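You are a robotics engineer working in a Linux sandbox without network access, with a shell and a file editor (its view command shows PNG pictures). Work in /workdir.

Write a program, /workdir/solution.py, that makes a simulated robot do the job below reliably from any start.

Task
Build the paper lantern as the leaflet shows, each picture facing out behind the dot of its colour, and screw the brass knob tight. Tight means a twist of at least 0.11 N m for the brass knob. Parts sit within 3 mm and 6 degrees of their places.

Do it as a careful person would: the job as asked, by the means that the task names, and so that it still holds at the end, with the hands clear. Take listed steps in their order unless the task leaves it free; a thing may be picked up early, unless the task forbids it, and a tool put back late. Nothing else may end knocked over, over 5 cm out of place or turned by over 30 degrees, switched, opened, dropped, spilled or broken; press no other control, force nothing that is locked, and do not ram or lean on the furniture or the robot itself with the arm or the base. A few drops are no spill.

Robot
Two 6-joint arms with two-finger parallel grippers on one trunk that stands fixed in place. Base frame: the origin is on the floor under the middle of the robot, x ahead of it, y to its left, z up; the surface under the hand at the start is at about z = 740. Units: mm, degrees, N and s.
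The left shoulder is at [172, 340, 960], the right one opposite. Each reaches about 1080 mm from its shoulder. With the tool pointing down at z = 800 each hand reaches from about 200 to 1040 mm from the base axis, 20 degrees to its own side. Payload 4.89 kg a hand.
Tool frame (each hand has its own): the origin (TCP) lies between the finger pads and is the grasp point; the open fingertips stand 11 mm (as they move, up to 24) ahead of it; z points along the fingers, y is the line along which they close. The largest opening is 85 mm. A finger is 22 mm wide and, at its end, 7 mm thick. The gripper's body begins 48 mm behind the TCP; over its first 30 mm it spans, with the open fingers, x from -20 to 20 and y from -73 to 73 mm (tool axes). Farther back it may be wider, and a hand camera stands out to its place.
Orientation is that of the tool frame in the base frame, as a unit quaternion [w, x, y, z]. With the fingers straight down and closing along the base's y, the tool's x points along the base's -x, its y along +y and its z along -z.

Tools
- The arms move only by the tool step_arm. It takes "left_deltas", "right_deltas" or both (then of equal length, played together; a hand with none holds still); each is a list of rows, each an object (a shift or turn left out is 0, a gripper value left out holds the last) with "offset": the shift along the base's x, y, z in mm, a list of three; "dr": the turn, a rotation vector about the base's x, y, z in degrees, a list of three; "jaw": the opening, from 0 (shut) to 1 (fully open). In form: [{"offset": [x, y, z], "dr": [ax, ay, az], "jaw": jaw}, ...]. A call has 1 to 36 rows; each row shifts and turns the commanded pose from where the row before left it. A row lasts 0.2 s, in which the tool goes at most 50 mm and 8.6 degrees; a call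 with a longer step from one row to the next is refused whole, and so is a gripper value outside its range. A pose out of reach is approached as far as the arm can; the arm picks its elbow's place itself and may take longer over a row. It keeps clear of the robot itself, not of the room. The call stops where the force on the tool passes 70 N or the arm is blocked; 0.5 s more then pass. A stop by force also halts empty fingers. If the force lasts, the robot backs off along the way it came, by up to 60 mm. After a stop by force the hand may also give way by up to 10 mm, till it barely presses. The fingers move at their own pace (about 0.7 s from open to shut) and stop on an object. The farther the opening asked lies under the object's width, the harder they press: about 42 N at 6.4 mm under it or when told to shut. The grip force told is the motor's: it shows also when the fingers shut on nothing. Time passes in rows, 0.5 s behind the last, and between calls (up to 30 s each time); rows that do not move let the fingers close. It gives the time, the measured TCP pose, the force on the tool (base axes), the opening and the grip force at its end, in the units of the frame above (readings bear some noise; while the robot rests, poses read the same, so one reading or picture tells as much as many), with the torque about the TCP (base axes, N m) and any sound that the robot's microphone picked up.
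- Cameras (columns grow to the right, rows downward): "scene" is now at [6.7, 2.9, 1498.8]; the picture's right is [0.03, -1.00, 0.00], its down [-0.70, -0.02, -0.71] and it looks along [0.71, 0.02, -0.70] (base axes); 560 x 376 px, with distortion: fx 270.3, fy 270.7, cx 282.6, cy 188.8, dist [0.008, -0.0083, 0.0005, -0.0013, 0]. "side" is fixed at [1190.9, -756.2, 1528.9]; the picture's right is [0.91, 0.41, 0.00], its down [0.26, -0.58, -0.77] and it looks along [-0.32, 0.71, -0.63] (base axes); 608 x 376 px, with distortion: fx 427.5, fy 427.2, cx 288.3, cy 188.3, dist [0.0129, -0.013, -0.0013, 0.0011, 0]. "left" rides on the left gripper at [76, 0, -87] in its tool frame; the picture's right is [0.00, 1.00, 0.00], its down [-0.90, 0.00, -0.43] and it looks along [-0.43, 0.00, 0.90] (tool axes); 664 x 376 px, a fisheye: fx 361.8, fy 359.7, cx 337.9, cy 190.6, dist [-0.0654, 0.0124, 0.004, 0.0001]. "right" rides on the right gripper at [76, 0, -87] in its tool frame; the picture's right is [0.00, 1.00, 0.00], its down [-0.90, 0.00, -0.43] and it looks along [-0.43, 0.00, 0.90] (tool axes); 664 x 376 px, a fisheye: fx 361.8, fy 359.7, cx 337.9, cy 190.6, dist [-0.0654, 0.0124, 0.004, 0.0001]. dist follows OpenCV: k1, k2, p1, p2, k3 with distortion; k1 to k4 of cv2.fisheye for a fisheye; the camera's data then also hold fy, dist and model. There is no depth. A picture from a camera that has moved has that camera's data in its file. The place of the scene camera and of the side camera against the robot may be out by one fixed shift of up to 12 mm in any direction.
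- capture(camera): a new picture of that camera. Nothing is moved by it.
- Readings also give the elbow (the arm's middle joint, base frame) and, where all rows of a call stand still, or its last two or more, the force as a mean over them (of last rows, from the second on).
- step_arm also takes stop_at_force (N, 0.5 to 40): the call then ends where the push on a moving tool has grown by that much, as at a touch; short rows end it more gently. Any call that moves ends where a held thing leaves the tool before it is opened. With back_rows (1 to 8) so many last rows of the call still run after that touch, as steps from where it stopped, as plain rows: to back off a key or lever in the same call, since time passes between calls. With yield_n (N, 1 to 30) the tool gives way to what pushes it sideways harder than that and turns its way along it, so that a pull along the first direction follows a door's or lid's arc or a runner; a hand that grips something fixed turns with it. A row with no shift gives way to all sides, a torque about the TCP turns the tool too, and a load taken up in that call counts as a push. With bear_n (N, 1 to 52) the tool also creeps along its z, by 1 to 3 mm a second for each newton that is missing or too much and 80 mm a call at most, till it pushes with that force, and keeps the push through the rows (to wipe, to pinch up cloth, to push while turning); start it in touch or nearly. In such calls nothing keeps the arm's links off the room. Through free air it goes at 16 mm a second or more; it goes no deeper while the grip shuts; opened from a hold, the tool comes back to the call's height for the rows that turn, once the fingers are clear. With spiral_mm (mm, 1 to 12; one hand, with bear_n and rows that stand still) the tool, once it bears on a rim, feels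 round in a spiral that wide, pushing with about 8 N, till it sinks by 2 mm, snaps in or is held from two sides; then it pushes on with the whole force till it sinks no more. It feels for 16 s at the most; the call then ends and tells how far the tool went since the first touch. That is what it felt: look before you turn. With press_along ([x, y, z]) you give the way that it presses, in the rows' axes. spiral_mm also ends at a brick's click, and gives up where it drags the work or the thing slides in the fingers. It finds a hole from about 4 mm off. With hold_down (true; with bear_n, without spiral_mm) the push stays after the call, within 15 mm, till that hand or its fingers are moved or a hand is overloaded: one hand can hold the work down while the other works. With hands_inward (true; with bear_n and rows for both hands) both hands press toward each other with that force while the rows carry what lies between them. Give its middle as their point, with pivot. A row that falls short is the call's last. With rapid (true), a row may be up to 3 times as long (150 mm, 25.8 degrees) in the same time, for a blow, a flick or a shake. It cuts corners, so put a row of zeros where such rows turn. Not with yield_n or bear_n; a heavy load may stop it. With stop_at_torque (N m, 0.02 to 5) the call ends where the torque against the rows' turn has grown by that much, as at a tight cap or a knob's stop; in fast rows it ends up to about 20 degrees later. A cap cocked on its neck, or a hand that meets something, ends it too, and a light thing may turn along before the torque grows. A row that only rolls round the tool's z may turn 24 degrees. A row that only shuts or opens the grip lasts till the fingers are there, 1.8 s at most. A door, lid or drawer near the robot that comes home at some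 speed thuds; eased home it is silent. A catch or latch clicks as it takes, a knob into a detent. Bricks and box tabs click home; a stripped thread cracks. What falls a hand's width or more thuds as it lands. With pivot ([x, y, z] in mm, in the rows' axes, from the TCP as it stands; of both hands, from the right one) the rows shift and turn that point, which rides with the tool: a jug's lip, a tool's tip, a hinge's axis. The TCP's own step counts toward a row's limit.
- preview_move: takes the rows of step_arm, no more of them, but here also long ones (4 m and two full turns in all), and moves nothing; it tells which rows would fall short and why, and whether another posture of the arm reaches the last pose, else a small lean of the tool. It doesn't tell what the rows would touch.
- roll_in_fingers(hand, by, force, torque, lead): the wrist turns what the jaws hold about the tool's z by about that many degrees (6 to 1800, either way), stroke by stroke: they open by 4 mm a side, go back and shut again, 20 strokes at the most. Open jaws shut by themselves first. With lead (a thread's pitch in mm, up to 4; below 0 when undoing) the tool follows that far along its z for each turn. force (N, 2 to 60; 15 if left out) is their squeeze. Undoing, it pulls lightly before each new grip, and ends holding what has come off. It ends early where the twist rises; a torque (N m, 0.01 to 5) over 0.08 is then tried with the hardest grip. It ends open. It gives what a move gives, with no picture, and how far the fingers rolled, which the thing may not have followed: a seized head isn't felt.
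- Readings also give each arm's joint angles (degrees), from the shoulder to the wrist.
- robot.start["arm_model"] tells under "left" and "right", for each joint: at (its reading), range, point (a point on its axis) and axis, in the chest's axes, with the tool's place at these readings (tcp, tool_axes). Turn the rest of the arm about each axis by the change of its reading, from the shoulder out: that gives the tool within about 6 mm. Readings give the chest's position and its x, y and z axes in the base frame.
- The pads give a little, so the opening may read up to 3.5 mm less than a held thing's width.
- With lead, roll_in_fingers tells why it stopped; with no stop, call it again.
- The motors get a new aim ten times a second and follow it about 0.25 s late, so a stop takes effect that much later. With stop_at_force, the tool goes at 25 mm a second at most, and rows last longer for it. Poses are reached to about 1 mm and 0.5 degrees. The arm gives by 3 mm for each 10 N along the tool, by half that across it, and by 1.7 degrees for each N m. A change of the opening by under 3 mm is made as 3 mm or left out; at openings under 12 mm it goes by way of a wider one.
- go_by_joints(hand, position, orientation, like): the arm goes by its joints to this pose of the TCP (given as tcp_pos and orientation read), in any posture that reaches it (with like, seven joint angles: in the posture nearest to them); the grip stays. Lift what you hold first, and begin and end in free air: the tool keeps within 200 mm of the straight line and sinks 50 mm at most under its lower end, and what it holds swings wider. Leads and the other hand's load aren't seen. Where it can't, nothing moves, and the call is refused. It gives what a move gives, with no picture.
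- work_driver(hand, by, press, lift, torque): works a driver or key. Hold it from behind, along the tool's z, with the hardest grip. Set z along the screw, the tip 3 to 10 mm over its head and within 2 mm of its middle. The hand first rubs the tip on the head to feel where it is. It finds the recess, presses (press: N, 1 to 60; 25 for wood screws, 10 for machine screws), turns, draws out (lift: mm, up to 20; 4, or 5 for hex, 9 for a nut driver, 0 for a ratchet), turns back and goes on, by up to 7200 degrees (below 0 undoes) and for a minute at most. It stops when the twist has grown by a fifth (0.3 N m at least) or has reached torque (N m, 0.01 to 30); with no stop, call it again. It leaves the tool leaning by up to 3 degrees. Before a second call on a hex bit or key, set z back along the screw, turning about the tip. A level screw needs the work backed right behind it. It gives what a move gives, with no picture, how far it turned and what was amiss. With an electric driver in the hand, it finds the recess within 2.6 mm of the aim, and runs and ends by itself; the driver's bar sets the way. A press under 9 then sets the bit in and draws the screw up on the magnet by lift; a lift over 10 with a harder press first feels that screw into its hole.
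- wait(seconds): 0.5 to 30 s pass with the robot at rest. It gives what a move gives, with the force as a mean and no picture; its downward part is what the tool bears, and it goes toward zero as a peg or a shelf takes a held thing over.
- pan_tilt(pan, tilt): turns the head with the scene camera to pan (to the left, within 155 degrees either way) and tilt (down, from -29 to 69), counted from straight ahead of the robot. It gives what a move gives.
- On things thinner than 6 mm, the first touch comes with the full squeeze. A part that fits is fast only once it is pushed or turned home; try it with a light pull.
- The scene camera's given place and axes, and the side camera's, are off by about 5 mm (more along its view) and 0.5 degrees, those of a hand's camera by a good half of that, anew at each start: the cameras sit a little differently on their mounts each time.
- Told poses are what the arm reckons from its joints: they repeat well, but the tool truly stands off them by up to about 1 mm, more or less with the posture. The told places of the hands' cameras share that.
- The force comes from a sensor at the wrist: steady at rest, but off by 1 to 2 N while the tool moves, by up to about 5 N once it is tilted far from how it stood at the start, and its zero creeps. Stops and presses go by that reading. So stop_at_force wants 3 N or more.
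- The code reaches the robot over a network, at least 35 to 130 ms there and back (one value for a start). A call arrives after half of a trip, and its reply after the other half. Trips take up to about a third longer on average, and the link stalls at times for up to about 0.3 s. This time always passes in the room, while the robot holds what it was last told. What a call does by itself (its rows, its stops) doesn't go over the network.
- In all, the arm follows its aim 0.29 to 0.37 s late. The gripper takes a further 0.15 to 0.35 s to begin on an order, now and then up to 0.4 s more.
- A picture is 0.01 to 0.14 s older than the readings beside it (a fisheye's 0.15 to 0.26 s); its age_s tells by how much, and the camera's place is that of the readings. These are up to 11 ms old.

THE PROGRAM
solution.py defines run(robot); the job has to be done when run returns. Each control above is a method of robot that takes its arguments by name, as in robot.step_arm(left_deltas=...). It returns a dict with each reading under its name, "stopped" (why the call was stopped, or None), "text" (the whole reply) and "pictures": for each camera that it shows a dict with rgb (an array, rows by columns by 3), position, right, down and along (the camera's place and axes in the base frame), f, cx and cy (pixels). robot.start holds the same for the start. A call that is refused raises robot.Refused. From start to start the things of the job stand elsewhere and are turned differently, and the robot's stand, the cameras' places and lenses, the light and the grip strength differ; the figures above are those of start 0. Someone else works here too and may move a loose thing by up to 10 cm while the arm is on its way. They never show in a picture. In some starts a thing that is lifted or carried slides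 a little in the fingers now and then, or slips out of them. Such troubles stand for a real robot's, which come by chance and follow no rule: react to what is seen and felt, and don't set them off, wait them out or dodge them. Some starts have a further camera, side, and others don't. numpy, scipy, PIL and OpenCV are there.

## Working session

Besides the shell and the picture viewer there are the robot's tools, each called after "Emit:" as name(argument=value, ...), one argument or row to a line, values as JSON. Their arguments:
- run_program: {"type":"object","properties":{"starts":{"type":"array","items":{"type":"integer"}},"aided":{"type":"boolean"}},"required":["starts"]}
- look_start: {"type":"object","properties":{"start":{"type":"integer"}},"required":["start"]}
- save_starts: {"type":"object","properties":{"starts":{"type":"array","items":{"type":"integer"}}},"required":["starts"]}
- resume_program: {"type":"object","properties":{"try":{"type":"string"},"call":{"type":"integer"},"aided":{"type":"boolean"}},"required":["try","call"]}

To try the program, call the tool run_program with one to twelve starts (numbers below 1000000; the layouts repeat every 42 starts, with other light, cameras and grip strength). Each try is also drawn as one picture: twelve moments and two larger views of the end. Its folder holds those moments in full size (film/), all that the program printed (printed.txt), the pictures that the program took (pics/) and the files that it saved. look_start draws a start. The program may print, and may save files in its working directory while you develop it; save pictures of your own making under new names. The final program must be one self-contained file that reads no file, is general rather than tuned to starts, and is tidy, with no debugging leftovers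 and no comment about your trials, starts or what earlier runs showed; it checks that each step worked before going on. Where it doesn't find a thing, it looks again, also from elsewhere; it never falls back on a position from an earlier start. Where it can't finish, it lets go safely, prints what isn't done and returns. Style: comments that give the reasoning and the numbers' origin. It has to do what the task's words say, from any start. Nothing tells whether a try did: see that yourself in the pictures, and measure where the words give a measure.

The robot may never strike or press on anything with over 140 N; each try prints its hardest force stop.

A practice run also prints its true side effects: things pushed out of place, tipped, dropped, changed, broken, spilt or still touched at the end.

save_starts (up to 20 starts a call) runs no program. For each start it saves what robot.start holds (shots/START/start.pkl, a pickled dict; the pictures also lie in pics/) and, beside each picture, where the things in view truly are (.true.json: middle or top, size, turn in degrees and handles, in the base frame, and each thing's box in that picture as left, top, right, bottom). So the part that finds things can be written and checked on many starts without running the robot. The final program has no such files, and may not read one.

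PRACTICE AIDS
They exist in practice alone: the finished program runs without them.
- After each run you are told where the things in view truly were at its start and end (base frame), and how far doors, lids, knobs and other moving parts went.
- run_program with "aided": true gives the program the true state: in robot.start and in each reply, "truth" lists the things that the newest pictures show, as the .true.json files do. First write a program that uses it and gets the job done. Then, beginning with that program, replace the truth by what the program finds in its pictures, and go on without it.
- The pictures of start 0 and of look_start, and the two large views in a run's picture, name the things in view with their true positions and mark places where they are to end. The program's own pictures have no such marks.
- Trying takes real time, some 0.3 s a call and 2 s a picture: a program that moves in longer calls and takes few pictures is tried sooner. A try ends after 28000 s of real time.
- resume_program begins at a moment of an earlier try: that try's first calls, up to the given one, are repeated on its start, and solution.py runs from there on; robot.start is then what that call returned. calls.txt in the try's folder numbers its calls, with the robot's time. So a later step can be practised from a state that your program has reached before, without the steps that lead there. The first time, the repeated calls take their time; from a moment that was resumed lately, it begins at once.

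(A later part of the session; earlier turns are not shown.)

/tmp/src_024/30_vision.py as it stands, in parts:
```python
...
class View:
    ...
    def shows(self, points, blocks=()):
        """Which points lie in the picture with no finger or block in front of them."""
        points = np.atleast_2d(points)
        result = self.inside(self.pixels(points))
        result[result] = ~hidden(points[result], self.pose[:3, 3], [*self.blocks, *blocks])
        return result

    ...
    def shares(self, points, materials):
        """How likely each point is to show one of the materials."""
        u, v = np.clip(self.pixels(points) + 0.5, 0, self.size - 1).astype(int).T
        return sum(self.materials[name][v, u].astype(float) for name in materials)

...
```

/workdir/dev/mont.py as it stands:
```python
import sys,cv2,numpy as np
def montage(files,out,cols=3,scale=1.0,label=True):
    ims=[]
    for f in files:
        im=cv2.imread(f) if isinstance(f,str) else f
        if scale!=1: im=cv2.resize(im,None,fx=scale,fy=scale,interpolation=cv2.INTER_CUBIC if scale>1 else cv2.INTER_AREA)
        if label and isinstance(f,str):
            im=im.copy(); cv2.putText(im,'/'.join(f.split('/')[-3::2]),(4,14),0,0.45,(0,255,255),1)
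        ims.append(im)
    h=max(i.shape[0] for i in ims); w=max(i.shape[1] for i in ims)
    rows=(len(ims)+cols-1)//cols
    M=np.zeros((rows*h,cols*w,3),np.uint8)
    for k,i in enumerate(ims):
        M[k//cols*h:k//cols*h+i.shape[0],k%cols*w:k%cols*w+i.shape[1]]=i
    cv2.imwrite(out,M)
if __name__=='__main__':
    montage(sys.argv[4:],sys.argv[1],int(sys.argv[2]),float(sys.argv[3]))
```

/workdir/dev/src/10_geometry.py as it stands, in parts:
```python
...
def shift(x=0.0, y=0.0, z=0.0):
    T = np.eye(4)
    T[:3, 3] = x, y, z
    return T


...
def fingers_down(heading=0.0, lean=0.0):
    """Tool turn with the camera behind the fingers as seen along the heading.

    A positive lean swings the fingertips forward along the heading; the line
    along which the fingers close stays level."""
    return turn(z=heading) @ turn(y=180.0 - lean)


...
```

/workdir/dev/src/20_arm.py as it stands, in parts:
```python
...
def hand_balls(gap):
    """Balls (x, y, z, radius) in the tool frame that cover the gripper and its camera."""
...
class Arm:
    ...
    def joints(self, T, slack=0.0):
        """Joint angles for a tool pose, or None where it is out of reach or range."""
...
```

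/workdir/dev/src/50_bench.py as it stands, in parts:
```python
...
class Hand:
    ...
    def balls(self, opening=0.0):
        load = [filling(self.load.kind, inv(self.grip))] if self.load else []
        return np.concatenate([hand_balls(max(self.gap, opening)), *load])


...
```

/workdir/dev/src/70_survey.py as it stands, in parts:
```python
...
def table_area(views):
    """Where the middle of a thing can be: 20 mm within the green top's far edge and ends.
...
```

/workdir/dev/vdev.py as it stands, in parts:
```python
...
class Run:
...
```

```bash
cd /workdir; cat dev/src/70_survey.py
```

```text
# ----------------------------------------------------------------------------
# Looking over the table
# ----------------------------------------------------------------------------

SURE = 0.27  # things that are well seen score 0.3 to 0.8 in find, look-alikes up to 0.2
# Measured tints of the panels' plain backs, and the hues (angles from that tint) of the dots and pictures.
PLAIN = np.array([0.22, -0.01])
HUES = {"green": 200, "purple": 80, "red": 10, "yellow": -82}


def walls_at(right, left):
    return [cuboid(1500, 100, 0, 2500, y=y) for y in (right - 100, left + 100)]


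def overview(bench, aside=0):
    """Pictures from high up that cover the table about twice over, each hand taking its own half."""
    views = []
    for hand in bench.hands:
        for x, y, z, lean in ((520, 140, 1120, -10), (730, 140, 1075, -5), (760, 420, 1075, -10), (500, 420, 1110, -10)):
            if bench.travel(hand, shift(x - aside, (y - aside) * hand.arm.side, z) @ fingers_down(0, lean), OPEN):
                views.append(hand.look())
    return views


def table_area(views):
    """Where the middle of a thing can be: 20 mm within the green top's far edge and ends.

    The floor beyond them has the colour of the holders."""
    x, y = np.meshgrid(np.arange(500.0, 1400, 10), np.arange(-900.0, 901, 10), indexing="ij")
    points, green = np.stack([x.ravel(), y.ravel(), np.full(x.size, TABLE)], -1), np.zeros(x.size, bool)
    for view in views:
        green |= view.shows(points) & (view.shares(points, ["table"]) > 0.5)
    green = green.reshape(x.shape)
    depths, widths = x[green.mean(1) > 0.15, 0], y[0, green.mean(0) > 0.17]
    return 250, depths.max(initial=1000) - 20, widths.min(initial=-560) + 20, widths.max(initial=560) - 20


def cover(things):
    """Boxes that keep the things, with some room round them, out of a search for something else."""
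    return [(T, half + 8) for thing in things for T, half, _ in thing.solids]


def near(bench, pose, reach):
    """The part of the table's area that lies within reach of a pose."""
    low, high = np.reshape(bench.area, (2, 2)).T
    return np.clip(pose[:2, 3] + [[-reach], [reach]], low, high).T.ravel()


def discover(bench, kind):
    """The pose of a thing not yet known. What shows faintly is looked at from nearer, then the table from elsewhere."""
    for attempt, aside in enumerate((-50, 70, 120, None)):
        pose, score = find(kind, bench.views, cover(bench.things), bench.area)
        if 0.08 < score < SURE and kind is not LEAFLET:
            view = bench.look_at(np.array(circle(kind.radius + 20, TABLE + 10, *pose[:2, 3])), UP, 250 + kind.radius)
            pose, score = find(kind, [view], cover(bench.things), near(bench, pose, 40))
        if score > SURE - 0.02 * attempt:
            return pose
        if aside is not None:
            bench.views += overview(bench, aside)
    raise Trouble(f"no {kind.name} is to be seen")


def circle_base(bench, hand, base):
    """Five pictures of the base. The more the tool's turn differs between them, the more they tell."""
    options = bench.viewpoints(hand, [aimed(apply(base.pose, (0, 0, BASE_TOP)), *aim) for aim in itertools.product(
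        (280, 310, 350), range(0, 360, 30), (-20, 0, 20))])
    poses = [min(options, key=lambda T: apart(T, fingers_down())[1] + T[2, 3] / 4)] if options else []
    while 0 < len(poses) < 5:
        poses.append(max(options, key=lambda T: min(min(apart(T, other)[1], 100) + 50 * np.linalg.norm(
            T[:3, 2] - other[:3, 2]) for other in poses) - T[2, 3] / 4))
    return [hand.look() for T in sorted(poses, key=lambda T: hand.arm.joints(T)[5]) if bench.travel(hand, T, OPEN)]


def calibrate(hand, base, views):
    """Measure how the camera sits on the hand from its pictures of the base; gives the base's pose for this arm."""
    sights = []
    for view in views:
        if view.hand is hand and view.shows(apply(base.pose, rectangle(66, 66, BASE_TOP))).all():
            ray = unit(base.pose[:3, 3] - view.pose[:3, 3])
            pose = sweep(BASE.shape, [view], [shift(*depth * ray) @ base.pose @ turn(z=a) for a in range(-4, 5, 2)
                                              for depth in range(-8, 9, 4)], 14)
            for _ in range(2):
                pose, support = refine(BASE.shape, [view], pose, [5, 5, 5, 2, 2, 2], reaches=(4, 3, 2, 1.5))
            if support > 0.6:
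                sights.append((view.told, inv(view.pose) @ pose))
    if len(sights) < 4:
        raise Trouble(f"the {hand.name} camera does not get a good sight of the base")

    def misfits(values):
        """Six values move the camera and six the base. Each misfit is divided by what may be expected of it."""
        rows = [values / [4, 4, 4, 0.4, 0.4, 0.4, 20, 20, 1, 0.1, 0.1, 10]]
        for told, seen in sights:
            error = inv(base.pose @ small_move(values[6:])) @ told @ small_move(values[:6]) @ seen
            rows += [error[:3, 3] / 0.7, rotvec(error) / [0.25, 0.25, 0.1] / (np.linalg.norm(seen[:3, 3]) / 300) ** 2]
        return np.concatenate(rows)

    values = optimize.least_squares(misfits, np.zeros(12), loss="soft_l1").x
    hand.camera_error = small_move(values[:6])
    return base.pose @ shift(*values[6:9]) @ turn(z=values[11])


def colour_at(views, points, normal, blocks):
    """The tint of a flat patch, counted from the plain one, and how well it was seen (1 is a good sight)."""
    total, weight = np.zeros(2), 1e-6
    for view in views:
        facing = unit(view.pose[:3, 3] - points.mean(0)) @ normal
        seen = view.shows(points, blocks)
        if facing > 0.2 and seen.mean() > 0.3:
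            worth = seen.mean() ** 2 * min(facing / 0.5, 1) * 300 / np.linalg.norm(view.pose[:3, 3] - points.mean(0))
            total += worth * (sample(view.tints, view.pixels(points[seen])[None])[0, :, :2].mean(0) - PLAIN)
            weight += worth
    return total / weight, weight


def name_colours(tints):
    """The four colours' names, shared out over four tints so that the hues agree best."""
    hues = np.radians(list(HUES.values()))
    match = unit(np.array(tints)) @ [np.cos(hues), np.sin(hues)]
    return [list(HUES)[k] for k in optimize.linear_sum_assignment(match, maximize=True)[1]]


def read_dots(base, views):
    """For each colour, the turn from the base's x to its dot."""
    tints = [colour_at(views, apply(base.pose @ T, circle(2.5, DOT[2], DOT[0])), UP, [])[0] for T in QUARTERS]
    return dict(zip(name_colours(tints), QUARTERS))


def read_picture(bench, panel, views):
    """Turn a panel's pose so that its picture faces along -y; gives the picture's tint."""
    window = [(x, -2.2, z) for x in range(-30, 31, 4) for z in range(28, 91, 4)]
    faces = [(apply(panel.pose @ T, window), -(panel.pose @ T)[:3, 1]) for T in QUARTERS[::2]]
    tried = []
    for _ in range(5):
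        tints, weights = zip(*(colour_at(views, *face, bench.blocks(panel)) for face in faces))
        # Pictures lie 0.25 and more from the plain tint, backs under 0.08.
        strengths = np.linalg.norm(tints, axis=1)
        front = np.argmax(strengths)
        if strengths[front] > 0.13 and weights[front] > 0.5:
            panel.pose = panel.pose @ QUARTERS[2 * front]
            return tints[front]
        points, normal = faces[front if strengths[front] > 0.13 else np.argmin(weights)]
        tried.append(bench.look_at(points, normal, 250, panel, tried=tried))
        views.append(tried[-1])
    raise Trouble("a panel's picture cannot be made out")


def dark_line(view, face, blocks):
    """For the post's face at +x of this pose: how much darker (log) a line near its middle is, and its width in pixels."""
    points = apply(face, [[(9, y, z) for y in range(-7, 8)] for z in range(30, 119, 4)])
    seen = view.shows(points.reshape(-1, 3), blocks).reshape(points.shape[:2]).all(1)
    if seen.sum() < 6 or (view.pose[:3, 3] - points[0, 0]) @ face[:3, 0] < 0:
        return 0.0, 0.0
    pixels = view.pixels(points[seen])
    profile = np.median(sample(view.tints, pixels)[..., 2], 0)
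    across = unit(pixels[-1, 7] - pixels[0, 7])[::-1] * [1, -1]
    return (max(min(profile[:k].max(), profile[k + 1:].max()) - profile[k] for k in range(4, 11)),
            np.median(abs((pixels[:, -1] - pixels[:, 0]) @ across)))


def read_grooves(bench, post, views):
    """Turn a post's pose so that its grooves face along x and y. Of two opposite faces just one has a groove."""
    blocks, votes, tried, fresh = bench.blocks(post), np.zeros(4), [], list(views)
    while True:
        for view in fresh:
            pose = sweep(post.kind.shape, [view], [post.pose], 4, blocks)
            pose, support = refine(post.kind.shape, [view], pose, [1, 1, 0, 0, 0, 1], blocks)
            if support > 0.55:
                # Grain makes lines up to 0.24, from close by under 0.15. Most grooves make 0.5 and more.
                darkness, width = np.transpose([dark_line(view, pose @ T, blocks) for T in QUARTERS])
                votes += np.clip((darkness - 0.24) / 0.25, 0, 1) - 0.4 * ((width > 16) & (darkness < 0.15))
        way = votes[:2] - votes[2:]
        if abs(way).min() > 1.1 or len(tried) == 6:
            break
        faces = np.array([post.pose @ T for k, T in enumerate(QUARTERS) if abs(way[k % 2]) <= 1.1])
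        points = np.concatenate([apply(face, [(9.5, 0, z) for z in range(30, 119, 20)]) for face in faces])
        fresh = [bench.look_at(points, np.repeat(faces[:, :3, 0], 5, 0), 210, tried=tried)]
        tried += fresh
        views += fresh
    if abs(way).min() < 0.35:
        raise Trouble("a post's grooves cannot be made out")
    post.kind, post.pose = POST, post.pose @ turn(z=np.degrees(np.arctan2(*np.sign(way)[::-1])) - 45)


def survey(bench):
    """Find every thing, which way the posts and panels face, and the dots; gives the dots."""
    for hand in bench.hands:
        hand.rise(max(1110 - hand.pose[2, 3], 0))
    # Until it is found, the leaflet, 270 mm high, may stand anywhere before the robot.
    bench.unknown, bench.walls = [cuboid(535, 420, TABLE, TABLE + 270, x=765)], walls_at(-560, 560)
    bench.views = overview(bench)
    bench.area = table_area(bench.views)
    bench.walls = walls_at(bench.area[2] - 50, bench.area[3] + 50)  # a wall may stand behind either end of the table
    for kind in (BASE, LEAFLET):
        bench.things.append(Thing(kind, discover(bench, kind)))
    base, leaflet = bench.things
    bench.unknown = [slab(TABLE + 140)]  # no part is taller than a post in its holder
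    close = [view for hand in bench.hands[::-1] for view in circle_base(bench, hand, base)]
    poses = [calibrate(hand, base, close + bench.views) for hand in bench.hands]
    base.pose = between(*poses, 0.5)
    base.pose[2, 3] = TABLE
    base.place = Place(base.pose, 0.0, ())
    for hand, pose in zip(bench.hands, poses):
        hand.arm_error = shift(*(base.pose - pose)[:3, 3])
    leaflet.pose = settle(LEAFLET, bench.views, [leaflet.pose @ turn(z=a) for a in (0, -1, 1)], 8, [])[0]
    for kind, part in ((POST_HOLDER, PLAIN_POST), (PANEL_HOLDER, PANEL), (PANEL_HOLDER, PANEL)):
        holder = Thing(kind, discover(bench, filled(kind, [(part, T) for T in HOLDERS[kind][1]])))
        bench.things += [holder] + [Thing(part, place.pose, place) for place in slots_of(holder)]
    for kind in (FRAME, LID, CANDLE, CHIMNEY, LYING_KNOB):
        bench.things.append(Thing(kind, discover(bench, kind)))
    bench.unknown = []
    views, bench.views = bench.views, []
    for post in bench.all(PLAIN_POST):
        read_grooves(bench, post, views)
    panels = bench.all(PANEL)
    for panel, colour in zip(panels, name_colours([read_picture(bench, panel, views) for panel in panels])):
        panel.name = f"{colour} panel"
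    return read_dots(base, close)
```

View /workdir/runs/027_start1029/film.png

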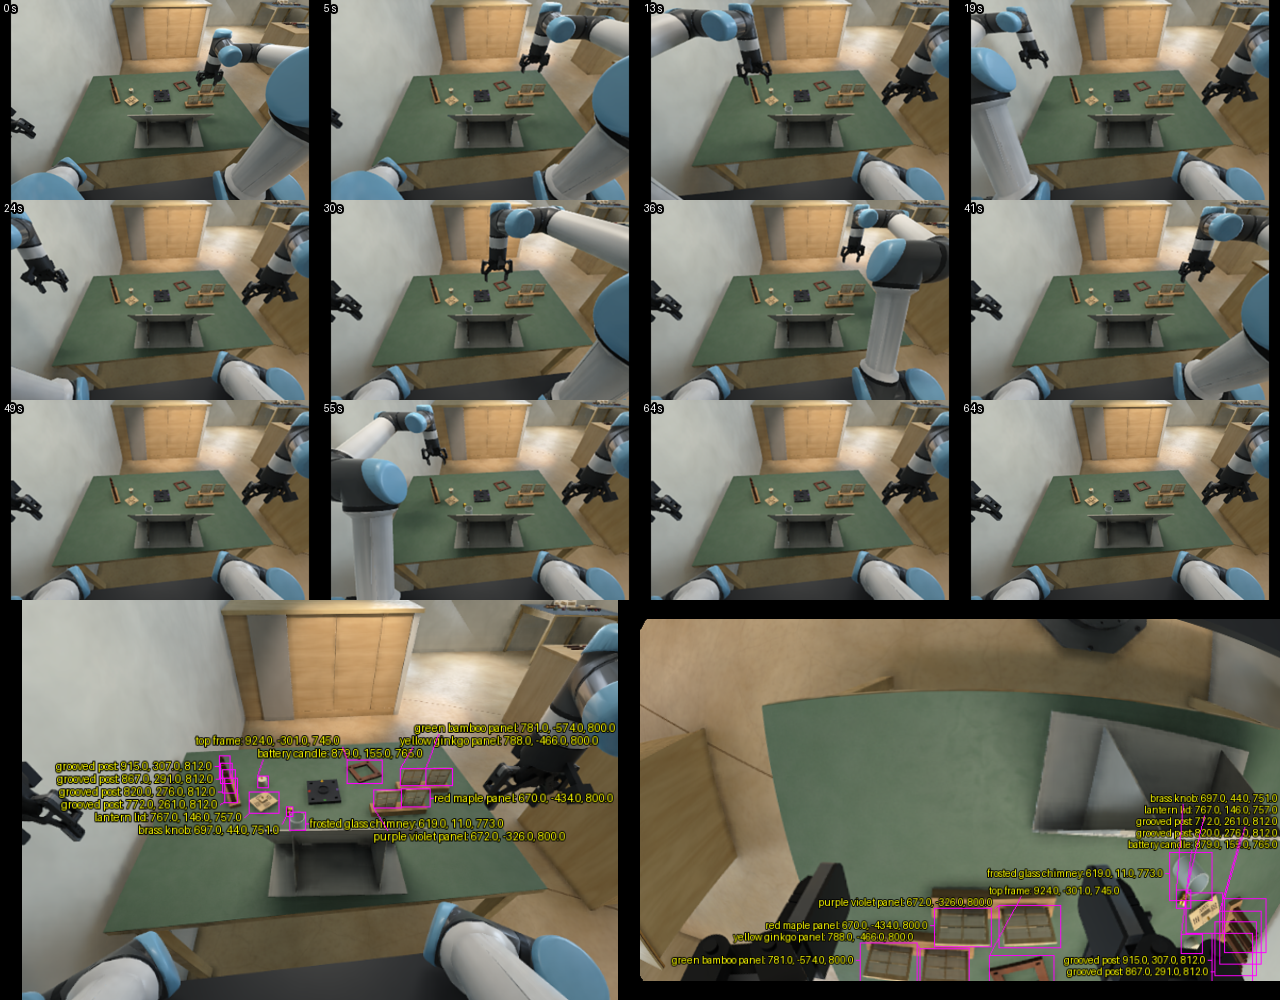

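```bash
cd /workdir; cat runs/027_start1029/printed.txt | tail -20; tail -5 runs/027_start1029/log.txt; cat dev/src/50_bench.py
```

```text
Not finished: the left arm did not get through: stopped in row 9 (left hand): the arm was blocked (forearm on something outside); the commanded pose is now the measured one. Not put in: nothing.
calls 27 clock 64 real 46 cpu 7
#23 capture left
#24 t=55  left_deltas=8 rows -> [780.1, 190.1, 1075.4] F[-0.3, 0.4, -0.6] T[-0.07, -0.07, 0.02] gap 85.2/0.2  
#25 capture left
#26 t=58  left_deltas=10 rows -> [811.9, 435.5, 1075.5] F[0.3, 0.6, -0.5] T[-0.09, 0.03, 0.0] gap 85.2/0.1 stopped in row 9 (left hand): the arm was blocked (forearm on something outside) the left forearm leant on something, up to 54 N:
#27 t=64  left_deltas=26 rows -> [329.8, 431.3, 1129.2] F[0.2, 0.3, 0.1] T[-0.05, 0.01, -0.01] gap 85.2/0.1  the left forearm leant on something, up to 27 N:
# ----------------------------------------------------------------------------
# The hands, and what is known to stand on the table
# ----------------------------------------------------------------------------

OPEN = 85.0
LOW_THINGS = TABLE + 55  # free travel stays above this, so a small part that was moved unseen is not hit


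class Lost(Trouble):
    """A part is not in the fingers, or not where it was last seen."""


class Hand:
    """An arm with its gripper and camera, and their latest readings."""

    def __init__(self, robot, name):
        self.robot, self.name, self.arm = robot, name, Arm(name)
        # The told poses are off: the camera's on its mount, the arm's as a whole, and with its posture.
        self.camera_error, self.arm_error, self.correction = np.eye(4), np.eye(4), np.eye(4)
        self.parking = shift(330, 430 * self.arm.side, 1130) @ fingers_down()  # high up beside the trunk
        self.load, self.grip = None, None  # the thing in the fingers, and the tool's pose in its frame
        self.read(robot.start)

    def read(self, reply):
        w, x, y, z = reply[f"{self.name}_orientation"]
        self.told = shift(*reply[f"{self.name}_tcp_pos"])
        self.told[:3, :3] = Rotation.from_quat([x, y, z, w]).as_matrix()
        self.joints = np.delete(reply[f"{self.name}_joint angles"], 2)
        self.gap = reply[f"{self.name}_finger_gap"]
        self.torque = np.array(reply[f"{self.name}_wrist_torque"])

    @property
    def pose(self):
        return self.correction @ self.arm_error @ self.told

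    def play(self, rows, **options):
        """Run rows in calls of the greatest length; gives why they were stopped, or None."""
        for first in range(0, len(rows), 36):
            reply = self.robot.step_arm(**{f"{self.name}_deltas": rows[first:first + 36]}, **options)
            self.read(reply)
            if self.load:
                self.load.pose = self.pose @ inv(self.grip)
                if not self.holds(self.load):
                    thing, self.load = self.load, None
                    raise Lost(f"the {thing.name} has left the fingers")
            if reply["stopped"]:
                return reply["stopped"]
        return None

    def holds(self, thing):
        """Whether the opening is the thing's width; the pads give by up to 3.5 mm."""
        return -min(3.8, thing.kind.width / 2) < self.gap - thing.kind.width < 2.5

    def rows(self, poses, step=45.0, angle=8.0):
        """Rows that lead through the poses; they start from the measured pose, which takes out its error."""
        rows = []
        for A, B in zip([self.pose, *poses], poses):
            count = int(max(np.divide(apart(A, B), (step, angle)))) + 1
            rows += [{"offset": list((B[:3, 3] - A[:3, 3]) / count), "dr": list(rotvec(B @ inv(A)) / count)}
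                     for _ in range(count)]
        return rows

    def move(self, *poses, step=45.0, opening=None):
        """Go through free air, and come to rest for a picture."""
        rows = self.rows(poses, step) + [{}, {}]
        if opening is not None:
            rows[0]["jaw"] = opening / OPEN
        stopped = self.play(rows)
        if stopped or apart(self.pose, poses[-1])[0] > 12:
            raise Trouble(f"the {self.name} arm did not get through: {stopped}")

    def feel(self, T, step, force):
        """Go straight to a pose unless something is touched; gives whether it was."""
        return bool(self.play(self.rows([T], step, 2.0) + [{}], stop_at_force=force))

    def rise(self, by):
        """Go straight up, as far as the arm can."""
        while by > 0 and self.arm.joints(shift(z=by) @ self.pose, 3.0) is None:
            by = max(by - 5, 0)
        self.move(shift(z=by) @ self.pose, step=12)

    def jaw(self, opening):
        self.play([{"jaw": opening / OPEN}])

    def look(self):
        return View(self.robot.capture(camera=self.name)["pictures"][self.name], self)

    def balls(self, opening=0.0):
        load = [filling(self.load.kind, inv(self.grip))] if self.load else []
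        return np.concatenate([hand_balls(max(self.gap, opening)), *load])


def filling(kind, pose):
    """Balls that fill a thing of this kind at this pose."""
    return np.concatenate([np.c_[apply(pose @ T, balls[:, :3]), balls[:, 3]]
                           for T, half, _ in kind.solids for balls in [box_balls(half)]])


# Where a thing can be put: its pose there, how deep it sinks into the fit, and the things that form the fit.
Place = collections.namedtuple("Place", "pose entry supports")


class Thing:
    def __init__(self, kind, pose, place=None):
        self.kind, self.pose, self.name = kind, pose, kind.name
        self.place = place or Place(pose, 0.0, ())

    def rest_in(self, place):
        self.pose, self.place = place.pose, place
        if tilt_of(place.pose) < 45:
            self.kind = self.kind.upright

    @property
    def solids(self):
        return [(self.pose @ T, half, is_round) for T, half, is_round in self.kind.solids]

    @property
    def blocks(self):
        return [(self.pose @ T, half) for T, half in self.kind.shape.blocks]

    @property
    def heights(self):
        """Its lowest and its highest point."""
        z = [apply(T, CORNERS * half)[:, 2] for T, half, _ in self.solids]
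        return np.min(z), np.max(z)


def slab(top):
    return cuboid(750, 900, 0, top, x=950)


def aimed(point, distance, heading, lean, sideways=0.0):
    """The tool pose from which the camera sees a point at that distance, in the middle or so far aside."""
    T = fingers_down(heading, lean)
    return shift(*point - apply(T @ CAMERA_MOUNT @ turn(y=sideways), (0, 0, distance))) @ T


class Bench:
    """The two hands and the things round them. One hand works while the other is parked."""

    def __init__(self, robot):
        self.hands = [Hand(robot, "left"), Hand(robot, "right")]
        self.things = []
        self.area, self.walls = None, []  # of the table, and beside it
        self.unknown = []  # solids that stand for what has not been looked at yet
        self.views = []  # the pictures of the table as it was found

    def all(self, *kinds):
        return [thing for thing in self.things if thing.kind in kinds]

    def blocks(self, *without):
        return [block for thing in self.things if thing not in without for block in thing.blocks]

    def room(self, hand, *without, floor=TABLE - 1.5):
        other = self.hands[hand is self.hands[0]]
        solids = [solid for thing in self.things if thing not in without for solid in thing.solids]
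        return Room([slab(floor), *self.walls, *self.unknown, *solids],
                    other.arm.balls(other.arm.joints(other.parking), hand_balls(OPEN))[0])

    def way(self, hand, T, opening=0.0):
        """Tool poses along a free way to T, or None. It leaves and enters tight spots from straight above."""
        room, balls = self.room(hand, hand.load, floor=LOW_THINGS), hand.balls(opening)
        up = way_up(hand.arm, hand.pose, balls, room) or [hand.joints]
        down = way_up(hand.arm, T, balls, room)[::-1]
        across = find_path(hand.arm, up[-1], down[0], balls, room) if down else None
        if across is None:
            return None
        corners, poses = up + across + down[1:], []
        for a, b in zip(corners, corners[1:]):
            distance, angle = apart(*hand.arm.forward([a, b])[0])
            count = int(max(np.abs(b - a).max() / 7, distance / 38, angle / 7)) + 2
            poses += list(hand.arm.forward(np.linspace(a, b, count))[0][1:])
        return poses[:-1] + [T]

    def park(self, hand):
        if apart(hand.pose, hand.parking)[0] > 20:
            way = self.way(hand, hand.parking)
            if way is None:
                raise Trouble(f"the {hand.name} arm finds no free way back")
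            hand.move(*way)

    def travel(self, hand, T, opening=None):
        """Take a hand to a pose round all that is known; gives whether there was a way."""
        self.park(self.hands[hand is self.hands[0]])
        hand.correction = np.eye(4)
        way = self.way(hand, T, opening or 0.0)
        if way:
            hand.move(*way, opening=opening)
        return bool(way)

    def viewpoints(self, hand, poses):
        """Those of the poses that the open hand reaches with room to spare."""
        reached = [(T, q) for T in poses for q in [hand.arm.joints(T)] if q is not None]
        if not reached:
            return []
        balls = hand.arm.balls([q for _, q in reached], hand_balls(OPEN))
        gaps = self.room(hand, floor=LOW_THINGS).clearance(balls)
        return [T for (T, _), gap in zip(reached, gaps) if gap > 25]

    def look_at(self, points, normals, distance, *without, tried=()):
        """A picture from where the most of these surface points show most squarely, and not as in those tried."""
        blocks, options = self.blocks(*without), []
        poses = [aimed(points.mean(0), *aim) for aim in itertools.product(
            (distance, 1.3 * distance), range(0, 360, 20), (-40, -25, -10, 5, 20, 35), (-20, 0, 20))]
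        for hand in self.hands:
            for T in self.viewpoints(hand, poses):
                camera = T @ CAMERA_MOUNT
                if all(np.linalg.norm(view.pose[:3, 3] - camera[:3, 3]) > 70 for view in tried):
                    x, y, z = apply(inv(camera), points).T
                    # The picture spans about 50 degrees to each side and 29 up and down.
                    seen = (abs(x) < z) & (abs(y) < 0.48 * z) & ~hidden(
                        points, camera[:3, 3], blocks + [(T @ B, half) for B, half in finger_blocks(OPEN)])
                    facing = np.clip((unit(camera[:3, 3] - points) * normals).sum(1), 0, 0.7)
                    effort = 1 + apart(hand.pose, T)[0] / 4000 + apart(hand.pose, T)[1] / 1000
                    options.append((np.sum(seen * facing / np.sqrt(abs(z))) / effort, hand, T))
        for _, hand, T in sorted(options, key=lambda option: -option[0])[:20]:
            if self.travel(hand, T, OPEN):
                return hand.look()
        raise Trouble("no camera can be brought to look at " + str(np.round(points.mean(0))))
```

```bash
cd /workdir/dev; cat main.py; cat vdev.py; cat ed.py; cat src/89_job.py; grep -h 'find leaflet' ../runs/02*/log.txt | awk '{print $(NF-1)}' | sort | tr '\n' ' '
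```

```text
"""Development driver: the real sources, plus logging, checkpoints and comparison with the truth."""
import sys,glob,pickle,time,os,traceback,json
sys.path.insert(0,'/workdir/dev')
for _f in sorted(glob.glob('/workdir/dev/src/[1-8]*.py')): exec(compile(open(_f).read(),_f,'exec'))
from devtools import Logged
np.set_printoptions(precision=1,suppress=True,linewidth=170)
exec(open('/workdir/dev/hooks.py').read())
import sys,glob,pickle,time,os
sys.path.insert(0,'/workdir/dev')
for _f in sorted(glob.glob('/workdir/dev/src/[1-8]*.py')): exec(compile(open(_f).read(),_f,'exec'))
from mont import montage
np.set_printoptions(precision=2,suppress=True,linewidth=170)
class FakeHand:
    def __init__(s,name): s.name=name; s.camera_error=np.eye(4); s.correction=np.eye(4); s.arm_error=np.eye(4)
def mkview(d,hands):
    h=hands[d['camera']]; r=d['reading']; q=r[h.name+'_orientation']
    h.told=h.pose=shift(*r[h.name+'_tcp_pos']); h.pose[:3,:3]=Rotation.from_quat([*q[1:],q[0]]).as_matrix(); h.gap=r[h.name+'_finger_gap']
    v=View(d['pic'],h); v.truth=d['truth']; return v
class Run:
    def __init__(s,pat):
        s.dir=glob.glob('/workdir/runs/*'+pat)[0]; s.name=os.path.basename(s.dir); s.hands={n:FakeHand(n) for n in('left','right')}
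        if os.path.exists(s.dir+'/info.pkl'):
            s.info=pickle.load(open(s.dir+'/info.pkl','rb')); s.things=s.info['things']
        if os.path.exists(s.dir+'/cal.pkl'):
            for n,e in pickle.load(open(s.dir+'/cal.pkl','rb')).items(): s.hands[n].camera_error=e
    def view(s,n):
        v=mkview(pickle.load(open('%s/cap/%04d.pkl'%(s.dir,n),'rb')),s.hands); v.n=n; return v
    def views(s,*tags,hand=None):
        out=[]
        for n,t in s.info['tags'].items():
            if any(t.startswith(k) or (k.startswith('*') and k[1:] in t and not t.startswith('side')) for k in tags):
                v=s.view(n); v.tag=t
                if hand in (None,v.hand.name): out.append(v)
        return out
    def true(s,name): return [t for t in s.things if t['name'].endswith(name)]
def true_pose(t):
    if 'knob' in t['name'] and t['tilt']>45: return standing(*t['centre'][:2],751.2,t['yaw']+36)@turn(y=103)@shift(z=-16.5)
    return standing(*t['centre'][:2],t['foot_top_z'][0],t['yaw'])
def draw(view,items,zoom=3,pad=25,blocks=()):
    pts=[]
    for shape,T in items:
        _,px,nr,ln=shape.outline(view,inv(view.pose)@T,blocks); pts.append((px,nr,ln))
    allp=np.concatenate([p[0] for p in pts]+[np.zeros((0,2))])
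    if not len(allp): allp=np.array([[0,0],view.size])
    lo=np.maximum(allp.min(0)-pad,0).astype(int); hi=np.minimum(allp.max(0)+pad,view.size).astype(int)
    im=cv2.resize(view.rgb[lo[1]:hi[1],lo[0]:hi[0],::-1].astype(np.uint8),None,fx=zoom,fy=zoom,interpolation=cv2.INTER_CUBIC)
    for px,nr,ln in pts:
        for p in px:
            q=(p-lo+0.5)*zoom-0.5; cv2.circle(im,(int(q[0]*16),int(q[1]*16)),14,(255,255,0),-1,cv2.LINE_AA,4)
    return im
def tile(ims,out='/tmp/m.png',W=1900):
    rows=[[]]
    for im in ims:
        if rows[-1] and sum(i.shape[1] for i in rows[-1])+im.shape[1]>W: rows.append([])
        rows[-1].append(im[:,:W])
    H=sum(max(i.shape[0] for i in r) for r in rows); o=np.zeros((H,max(sum(i.shape[1] for i in r) for r in rows),3),np.uint8); y=0
    for r in rows:
        x=0
        for i in r: o[y:y+i.shape[0],x:x+i.shape[1]]=i; x+=i.shape[1]
        y+=max(i.shape[0] for i in r)
    cv2.imwrite(out,o)
RUNS=[os.path.basename(p) for p in sorted(glob.glob('/workdir/runs/019_*')+glob.glob('/workdir/runs/020_*'))]
KINDS={k.name:k for k in (BASE,LEAFLET,POST,PANEL,FRAME,LID,LYING_KNOB,CANDLE,CHIMNEY,POST_HOLDER,PANEL_HOLDER)}
SHAPES={n:k.shape for n,k in KINDS.items()}
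def blocks_of(kind,T): return [(T@B,h) for B,h in kind.shape.blocks]
KN={k:v for k,v in list(globals().items()) if isinstance(v,Kind)}
class FB(Bench):
    def __init__(s): s.things=[]; s.unknown=[]; s.walls=[]
def moment(r,n):
    """bench, hand, view as the program had them at capture n"""
    d=pickle.load(open('%s/cap/%04d.state'%(r.dir,n),'rb')); b=FB(); b.things=[Thing(KN[k],p) for k,p,*_ in d['things']]; b.walls=d['walls']
    for t,(k,p,nm,pp,e,s) in zip(b.things,d['things']): t.name=nm; t.place=Place(pp,e,tuple(b.things[i] for i in s))
    b.hands=list(r.hands.values())
    for h,c,k,l,a in zip(b.hands,d['cam'],d['corr'],d['load'],d.get('arm',[np.eye(4)]*2)):
        h.arm_error=a; h.camera_error=c; h.correction=k; h.load=None
        if l: h.load,h.grip=b.things[l[0]],l[1]
    v=r.view(n); v.hand.pose=v.hand.correction@v.hand.arm_error@v.hand.told
    return b,v.hand,v
def overlay(b,v,zoom=1.4,kinds=None):
    im=cv2.resize(v.rgb[...,::-1].astype(np.uint8),None,fx=zoom,fy=zoom,interpolation=cv2.INTER_CUBIC)
    for t in b.things:
        if kinds and t.kind not in kinds: continue
        for p in t.kind.shape.outline(v,inv(v.pose)@t.pose,b.blocks(t))[1]:
            q=(p+0.5)*zoom-0.5; cv2.circle(im,(int(q[0]*16),int(q[1]*16)),12,(255,0,255),-1,cv2.LINE_AA,4)
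    cv2.putText(im,str(v.n),(3,14),0,.5,(0,255,255)); return im
def six(D): return '(%.1f %.1f %.1f|%.1f %.1f %.1f)'%(*D[:3,3],*rotvec(D))
def sub(f,a,b):
    p='/workdir/dev/src/'+f; s=open(p).read(); assert s.count(a)==1,(f,a,s.count(a)); open(p,'w').write(s.replace(a,b))
def rep(f,start,end,new):
    p='/workdir/dev/src/'+f; s=open(p).read(); a=s.index(start); b=s.index(end,a) if end else len(s); open(p,'w').write(s[:a]+new+s[b:])
# ----------------------------------------------------------------------------
# The job
# ----------------------------------------------------------------------------

def build(bench, dots, done):
    """The leaflet's steps. Heights and the depths of the fits are from the kit's measured sizes."""
    base, candle, chimney, frame, lid, knob = (bench.all(kind)[0] for kind in (
        BASE, CANDLE, CHIMNEY, FRAME, LID, LYING_KNOB))
    posts, panels = bench.all(POST), {panel.name.split()[0]: panel for panel in bench.all(PANEL)}
    sockets = sorted(sockets_of(base), key=lambda place: -place.pose[0, 3])  # the near posts would be in the way
    sides = {colour: base.pose @ dots[colour] @ turn(z=90) @ shift(0, -PITCH, BASE_TOP) for colour in HUES}
    top = {frame: Place(base.pose @ shift(z=128), 9.0, tuple(posts)),
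           lid: Place(base.pose @ shift(z=131.5), 7.0, (frame,)),
           knob: Place(base.pose @ shift(z=163), 4.0, (lid,))}

    def step(thing, seat):
        if thing not in done:
            install(bench, thing, seat)
            done.append(thing)

    # A part that the grown lantern would put out of reach is fetched nearer while it can be.
    later = [Thing(POST, place.pose) for place in sockets] + [Thing(PANEL, pose) for pose in sides.values()]
    for thing, seat in top.items():
        if not done:
            install(bench, thing, seat, later)
        later = later + [Thing(thing.kind, seat.pose)]
    for thing in (candle, chimney):
        step(thing, Place(base.pose @ shift(z=BASE_TOP), 8.0, (base,)))
    for socket in sockets[sum(post in done for post in posts):]:
        step(min((post for post in posts if post not in done),
                 key=lambda post: Planner(bench, post).plan(post.place._replace(pose=post.pose), socket).cost), socket)
    for colour in ("green", "purple", "red", "yellow"):
        beside = sorted(posts, key=lambda post: apart(post.pose, sides[colour])[0])[:2]
        step(panels[colour], Place(sides[colour], 110.5, tuple(beside)))
    for thing, seat in top.items():
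        step(thing, seat)
    screw(bench, knob)


def inspect(bench, done):
    """Look at the finished lantern from three sides; raises Trouble if a part is not seen to sit in its place."""
    axis, views = bench.all(BASE)[0].pose, []
    points = apply(axis, [point for z in (20, 100, 170) for point in circle(60, z)])
    for _ in range(3):
        views.append(by_the_base(bench, bench.look_at(points, unit(points - apply(axis, (0, 0, 50))), 280, tried=views)))
    for part in done:
        # The panels hide candle and chimney, and with the ring they hold them in place.
        if part.kind not in (CANDLE, CHIMNEY):
            seen = follow(bench, part, views) or stands(bench, part, [])
            distance, angle = apart(part.pose, part.place.pose)
            if not seen or distance > 3 or angle > 6:
                raise Trouble(f"the {part.name} " + (f"is {distance:.1f} mm and {angle:.0f} degrees out of place"
                                                     if seen else "is not seen in its place"))


def run(robot):
    bench, done = Bench(robot), []
    try:
        build(bench, survey(bench), done)
        print("The lantern is built and its knob is tight.")
        inspect(bench, done)
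    except (Trouble, robot.Refused) as trouble:
        left = [thing.name for thing in bench.things if hasattr(thing.kind, "grips") and thing not in done]
        print(f"Not finished: {trouble}. Not put in: {', '.join(left) or 'nothing'}.")
    for hand in sorted(bench.hands, key=lambda hand: hand.load is None):
        try:
            if hand.load:
                set_down(bench, hand)
            bench.park(hand)
        except (Trouble, robot.Refused) as trouble:
            print(f"The {hand.name} arm stays where it is: {trouble}.")
0.22 0.23 0.24 0.26 0.26 0.26 0.26 0.27 0.28 0.29 0.29 0.29 0.30 0.30 0.31 0.31 0.31 0.32 0.33 0.33 0.34 0.34 0.34 0.35 0.35 0.35 0.35 0.35 0.36 0.36 0.36 0.36 0.37 0.37 0.37 0.37 0.38 0.39 0.40 0.41 0.52 
```

```bash
cd /workdir/dev; cat src/40_shapes.py
```

```text
# ----------------------------------------------------------------------------
# The kit. Sizes are measured in close pictures; each origin is the middle of the thing's underside.
# ----------------------------------------------------------------------------

PITCH = 48.0  # from the lantern's axis to the middle of a side
BASE_TOP = 17.5
SOCKET_DEPTH = 10.5
DOT = (58.6, 0.0, BASE_TOP + 0.5)
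QUARTERS = [turn(z=a) for a in (0, 90, 180, 270)]
SOCKETS = [T @ shift(-PITCH, -PITCH, 7) for T in QUARTERS]  # in the base's frame; grooves face the next posts
POST_SLOTS = [shift(0, y, 7) for y in (-75, -25, 25, 75)]  # in the holder's frame
PANEL_SLOTS = [shift(x, 0, 6) for x in (-54, 54)]
BOARD = shift(0, -21.5, 135) @ turn(x=-30)  # the middle of the leaflet's face on its stand


class Kind:
    """What is known of a kind of thing.

    solids (pose, half sizes, round or not) cover it. patches (height over the
    table, materials, distance to the outline) tell how it looks from above when
    it rests there in one of the poses `rests`; that look repeats after `period` degrees."""

    def __init__(self, name, shape, solids, patches=(), period=90, rests=(np.eye(4),)):
        self.name, self.shape, self.solids = name, shape, solids
        self.patches, self.period, self.rests = patches, period, rests
        self.radius = max(np.abs(apply(rests[0] @ T, CORNERS * half)[:, :2]).max() for T, half, _ in solids)
        self.upright, self.forms = self, [self]

    def on_its_side(self, middle, height, patch, pitches=(0,)):
        """The same kind lying along x with its middle at that height; of several pitches, all but the first are propped up."""
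        lift = 0.85 * middle * abs(np.sin(np.radians(pitches)) - np.sin(np.radians(pitches[0])))
        rests = [shift(z=height + up) @ turn(y=90 + pitch) @ shift(z=-middle) for pitch, up in zip(pitches, lift)]
        lying = Kind(self.name, self.shape, self.solids, [patch], 360, rests)
        lying.upright, lying.forms = self, self.forms
        self.forms.append(lying)
        return lying


def cuboid(half_x, half_y, low, high, x=0.0, y=0.0, is_round=False):
    return shift(x, y, (low + high) / 2), np.array([half_x, half_y, (high - low) / 2]), is_round


def cylinder(radius, low, high):
    return cuboid(radius, radius, low, high, is_round=True)


def oblong(half_x, half_y):
    return lambda x, y: np.maximum(abs(x) - half_x, abs(y) - half_y)


def disc(radius):
    return lambda x, y: np.hypot(x, y) - radius


def repeated(shape, turns=QUARTERS):
    return functools.reduce(lambda whole, T: whole.add(shape, T), turns, Shape())


def base_kind():
    shape = repeated(Shape().mark(rectangle(6, 6, BASE_TOP, PITCH, PITCH)).mark(circle(5.55, DOT[2], DOT[0])))
    shape.box(66, 66, 2, BASE_TOP).lathe([(0, BASE_TOP), (23.3, BASE_TOP), (23.3, 25.5), (19.7, 25.5), (19.7, 25)])
    ring = repeated(Shape().block(1.45, 5.6, BASE_TOP, 25.5, 21.3), [turn(z=a) for a in range(0, 360, 30)])
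    shape.add(ring, np.eye(4))
    return Kind("base", shape, [cuboid(66, 66, 0, BASE_TOP), cylinder(23.3, 0, 25.5)],
                [(BASE_TOP, ["slate"], oblong(66, 66))])


def leaflet_kind():
    shape = Shape(8.0).add(Shape(8.0).box(210, 1.5, -150, 150, y=1.5), BOARD)
    solids = [(BOARD @ shift(y=1.5), np.array([210, 2, 150]), False), cuboid(168, 97, 0, 6), cuboid(125, 55, 0, 110, y=42),
              cuboid(125, 30, 0, 230, y=52)]
    # Only the board's lower edge lies in the same place on the table from wherever it is seen.
    edge = (5, ["white"], lambda x, y: np.where(y < -66, np.maximum(abs(x) - 210, -96 - y), np.inf))
    return Kind("leaflet", shape, solids, [edge], 360)


TENONS = (Shape().box(5, 5, 2, 11).box(4.5, 4.5, 121, 127).mark(rectangle(2.4, 2.4, 130)).block(3, 3, 127, 130)
          .block(8.9, 8.9, 11, 121))


def post_kind(grooves=QUARTERS[:2]):
    """Its grooves face along its x and y; tenons stand out at both ends."""
    groove = Shape().mark([(9, 2.7, 16), (9, 2.7, 121), (9, -2.7, 121), (9, -2.7, 16)], (1, 0, 0))
    return Kind("post", repeated(groove, grooves).box(8.9, 8.9, 11, 121).add(TENONS, np.eye(4)),
                [cuboid(9, 9, 0, 121), cuboid(4.5, 4.5, 121, 130)], period=360 if grooves else 90)


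def panel_kind():
    """Its picture faces along its -y."""
    window = Shape().mark([(36.3, 2.1, 12), (36.3, 2.1, 96), (-36.3, 2.1, 96), (-36.3, 2.1, 12)], (0, 1, 0))
    shape = repeated(window, QUARTERS[::2]).box(42.5, 2.1, 0, 107.6)
    return Kind("panel", shape, [cuboid(42.5, 2.1, 0, 108)], period=360)


def frame_kind():
    side = Shape().mark(rectangle(5, 5, 10.5, PITCH, PITCH)).block(11, 60, 0, 10.5, 49)
    for x, s in ((60, 1), (38, -1)):
        side.line((x, -x, 10.5), (x, x, 10.5), UP, (s, 0, 0)).line((x, -x, 0), (x, x, 0), -UP, (s, 0, 0))
    return Kind("frame", repeated(side), [(T @ shift(49, 0, 5.5), np.array([11, 60, 5.5]), False) for T in QUARTERS],
                [(10.5, ["dark wood"], lambda x, y: abs(np.maximum(abs(x), abs(y)) - 49) - 11)])


def lid_kind():
    slots = Shape()
    for x in (22, 28, 34):
        slots.mark(rectangle(1.15, 14, 12, x))
    shape = repeated(slots).box(42, 42, 7.3, 12).box(13, 13, 12, 25).lathe([(2.9, 25), (2.9, 34), (0, 34)], 12)
    return Kind("lid", shape, [cuboid(42, 42, 0, 12), cuboid(13, 13, 12, 25), cylinder(3, 25, 35)],
                [(12, ["pale wood"], oblong(42, 42))])


def knob_kind():
    shape = repeated(Shape().block(8.7, 8.7, 0, 12).block(5.5, 5.5, 18, 26), [np.eye(4), turn(z=45)])
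    shape.add(Shape(2.0).lathe([(0, 0), (12.4, 0), (12.4, 12), (4.5, 12), (4.8, 14), (8.6, 18), (10.2, 21),
                                (9.3, 24), (7.7, 27), (4, 30), (0, 33)], 28), np.eye(4))
    return Kind("knob", shape, [cylinder(12.4, 0, 12), cylinder(10, 12, 33)], [(12, ["brass"], disc(13))], 0)


BASE, LEAFLET, POST, PANEL, FRAME, LID, KNOB = (make() for make in (
    base_kind, leaflet_kind, post_kind, panel_kind, frame_kind, lid_kind, knob_kind))
PLAIN_POST = post_kind(grooves=())  # stands for a post until its grooves have been seen
CANDLE = Kind("candle", Shape().lathe([(0, 0), (19.1, 0), (19.1, 31.8), (0, 31.8)]).block(13, 13, 0, 31.8)
              .lathe([(2.9, 31.8), (4, 37.5), (0.5, 50)], 12),
              [cylinder(19, 0, 32), cylinder(4, 32, 50)], [(32, ["white"], disc(19))], 0)
CHIMNEY = Kind("chimney", Shape().lathe([(24.2, 0), (27.5, 0), (27.5, 66), (24.2, 66), (24.2, 65)]),
               [cylinder(27.5, 0, 66)], [(66, ["glass", "white"], lambda x, y: abs(np.hypot(x, y) - 25.8) - 2.5)], 0)
# The knob lies on collar and bulb, its tip 13 degrees down. A fallen post may lie with one end on something.
LYING_KNOB = KNOB.on_its_side(16.5, 11.2, KNOB.patches[0], [13])
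LYING_CANDLE = CANDLE.on_its_side(16, 19, (28, ["white"], disc(17)))
LYING_CHIMNEY = CHIMNEY.on_its_side(33, 27.5, (40, ["glass", "white"], disc(27)))
LYING_POST = PLAIN_POST.on_its_side(66, 9, (18, ["dark wood"], oblong(58, 9)), [0, -7, 7, -14, 14, -21, 21])
POST.forms = LYING_POST.forms = [LYING_POST]
POST_HOLDER = Kind("post holder", Shape().box(22, 100, 0, 17.5), [cuboid(22, 100, 0, 18)],
                   [(17, ["holder", "pale wood", "dark wood"], oblong(22, 100)),
                    (110, ["dark wood"], lambda x, y: np.maximum(abs(x), abs(abs(abs(y) - 50) - 25)) - 9)], 180)
PANEL_HOLDER = Kind("panel holder", Shape().box(108, 24, 0, 27.5), [cuboid(108, 24, 0, 28)],
                    [(27, ["holder", "pale wood"], oblong(108, 24))], 180)
# For each holder: the parts that it takes, its slots and their depth.
HOLDERS = {POST_HOLDER: (POST, POST_SLOTS, 10.5), PANEL_HOLDER: (PANEL, PANEL_SLOTS, 21.5)}


def filled(holder, parts):
    """The kind of a holder with these parts (kind, pose in the holder's frame) standing in it."""
    shape = Shape().add(holder.shape, np.eye(4))
    for kind, T in parts:
        shape.add(kind.shape, T)
    return Kind(holder.name, shape, holder.solids, holder.patches, holder.period)


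# ----------------------------------------------------------------------------
# Finding things on the table
# ----------------------------------------------------------------------------

CELL = 3.0


def likely_places(kind, views, blocks, area, count):
    """The places in an area (x from, to, y from, to) where the pictures best match the kind's patches of colour."""
    cells = int(1.42 * kind.radius / CELL) + 6
    x, y = np.meshgrid(*(np.arange(low - cells * CELL, high + cells * CELL, CELL) for low, high in (area[:2], area[2:])),
                       indexing="ij")
    plans = []
    for z, materials, _ in kind.patches:
        points = np.stack([x.ravel(), y.ravel(), np.full(x.size, TABLE + z)], -1)
        total, number = np.zeros(x.size), np.full(x.size, 0.15)
        for view in views:
            seen = view.shows(points, blocks)
            total[seen] += view.shares(points[seen], materials)
            number[seen] += 1
        plans.append((total / number).reshape(x.shape).astype(np.float32))
    across = CELL * (np.mgrid[-cells:cells + 1, -cells:cells + 1].transpose(1, 2, 0) @ np.eye(2, 3))
    yaws = np.arange(0, kind.period, 4.0) if kind.radius > 35 else [0.0]
    scores = np.zeros((len(yaws), *x.shape), np.float32)
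    for k, yaw in enumerate(yaws):
        for plan, (_, _, distance) in zip(plans, kind.patches):
            gap = distance(*apply(turn(z=-yaw), across).transpose(2, 0, 1)[:2])
            inside, around = gap < 0, (gap > 4) & (gap < 14)
            scores[k] += cv2.filter2D(plan, -1, inside / inside.sum() - around / around.sum()) / len(plans)
    best, places = np.pad(scores.max(0)[cells:-cells, cells:-cells], cells, constant_values=-1), []
    for _ in range(count):
        i, j = np.unravel_index(best.argmax(), best.shape)
        places.append((standing(x[i, j], y[i, j], TABLE, yaws[scores[:, i, j].argmax()]), best[i, j]))
        best[np.hypot(x - x[i, j], y - y[i, j]) < max(0.5 * kind.radius, 20)] = -1
    return places


def settle(kind, views, guesses, reach, blocks):
    """From rough poses on the table to the fitted pose and its support."""
    views = [view for view in views if view.inside(view.pixels(guesses[0][:3, 3]), -150)]
    if not views:
        return guesses[0], 0.0
    pose, propped = sweep(kind.shape, views, guesses, reach, blocks), 2 * (len(kind.rests) > 1)
    return refine(kind.shape, views, pose, [3, 3, propped, propped, propped, 3 * (kind.period > 0)], blocks,
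                  shift(*pose[:3, 3]))


def find(kind, views, blocks, area):
    """The pose at which colours and edges speak most for a thing of this kind, and how much (0 to 1)."""
    turns = [0] if not kind.period else range(0, 360, 15) if kind.radius < 35 else (0, -1.5, 1.5, -3, 3)
    slides = (0, -45, 45, -90, 90) if kind is LEAFLET else (0,)  # its colour says little about where it ends
    places = likely_places(kind, views, blocks, area, 5)
    best = places[0][0], 0.0
    for (T, colour), rest in itertools.product(places, kind.rests):
        if colour > max(best[1], 0.08):
            guesses = [T @ shift(x) @ turn(z=a) @ rest for x in slides for a in turns]
            pose, support = settle(kind, views, guesses, 6 + 0.12 * kind.radius, blocks)
            best = max(best, (pose, colour * support), key=lambda option: option[1])
    return best
```

```bash
cd /workdir/dev; cat > /tmp/a.py <<'E'
from vdev import *
a=Arm('left')
for p in [(811.9,435.5,1075.5),(760,420,1075),(810,470,1075),(500,420,1110),(330,430,1130)]:
    T=shift(*p)@fingers_down(0,-10); q=a.joints(T); b=a.balls([q],hand_balls(85))[0]
    k=np.argmax(b[:,1]+b[:,3]); print(p,q,k,b[k],b[k,1]+b[k,3])
r=Run('027_start1029')
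vs=[r.view(n) for n in (5,7,9,11,14,16,18,20)]
print(table_area(vs))
x, y = np.meshgrid(np.arange(500.0, 1400, 10), np.arange(-900.0, 901, 10), indexing="ij")
points, green = np.stack([x.ravel(), y.ravel(), np.full(x.size, TABLE)], -1), np.zeros(x.size, bool)
for view in vs: green |= view.shows(points) & (view.shares(points, ["table"]) > 0.5)
green=green.reshape(x.shape); print(np.c_[y[0],green.mean(0)][135:160].T)
cv2.imwrite('/tmp/m.png',np.hstack([vs[2].rgb[...,::-1],vs[3].rgb[...,::-1]]).astype(np.uint8))
E
PYTHONPATH=. python /tmp/a.py
```

```text
Traceback (most recent call last):
  File "/tmp/a.py", line 1, in <module>
    from vdev import *
  File "/workdir/dev/vdev.py", line 3, in <module>
    for _f in sorted(glob.glob('/workdir/dev/src/[1-8]*.py')): exec(compile(open(_f).read(),_f,'exec'))
                                                               ~~~~^^^^^^^^^^^^^^^^^^^^^^^^^^^^^^^^^^^^
  File "/workdir/dev/src/10_geometry.py", line 5, in <module>
    import cv2
ModuleNotFoundError: No module named 'cv2'
```

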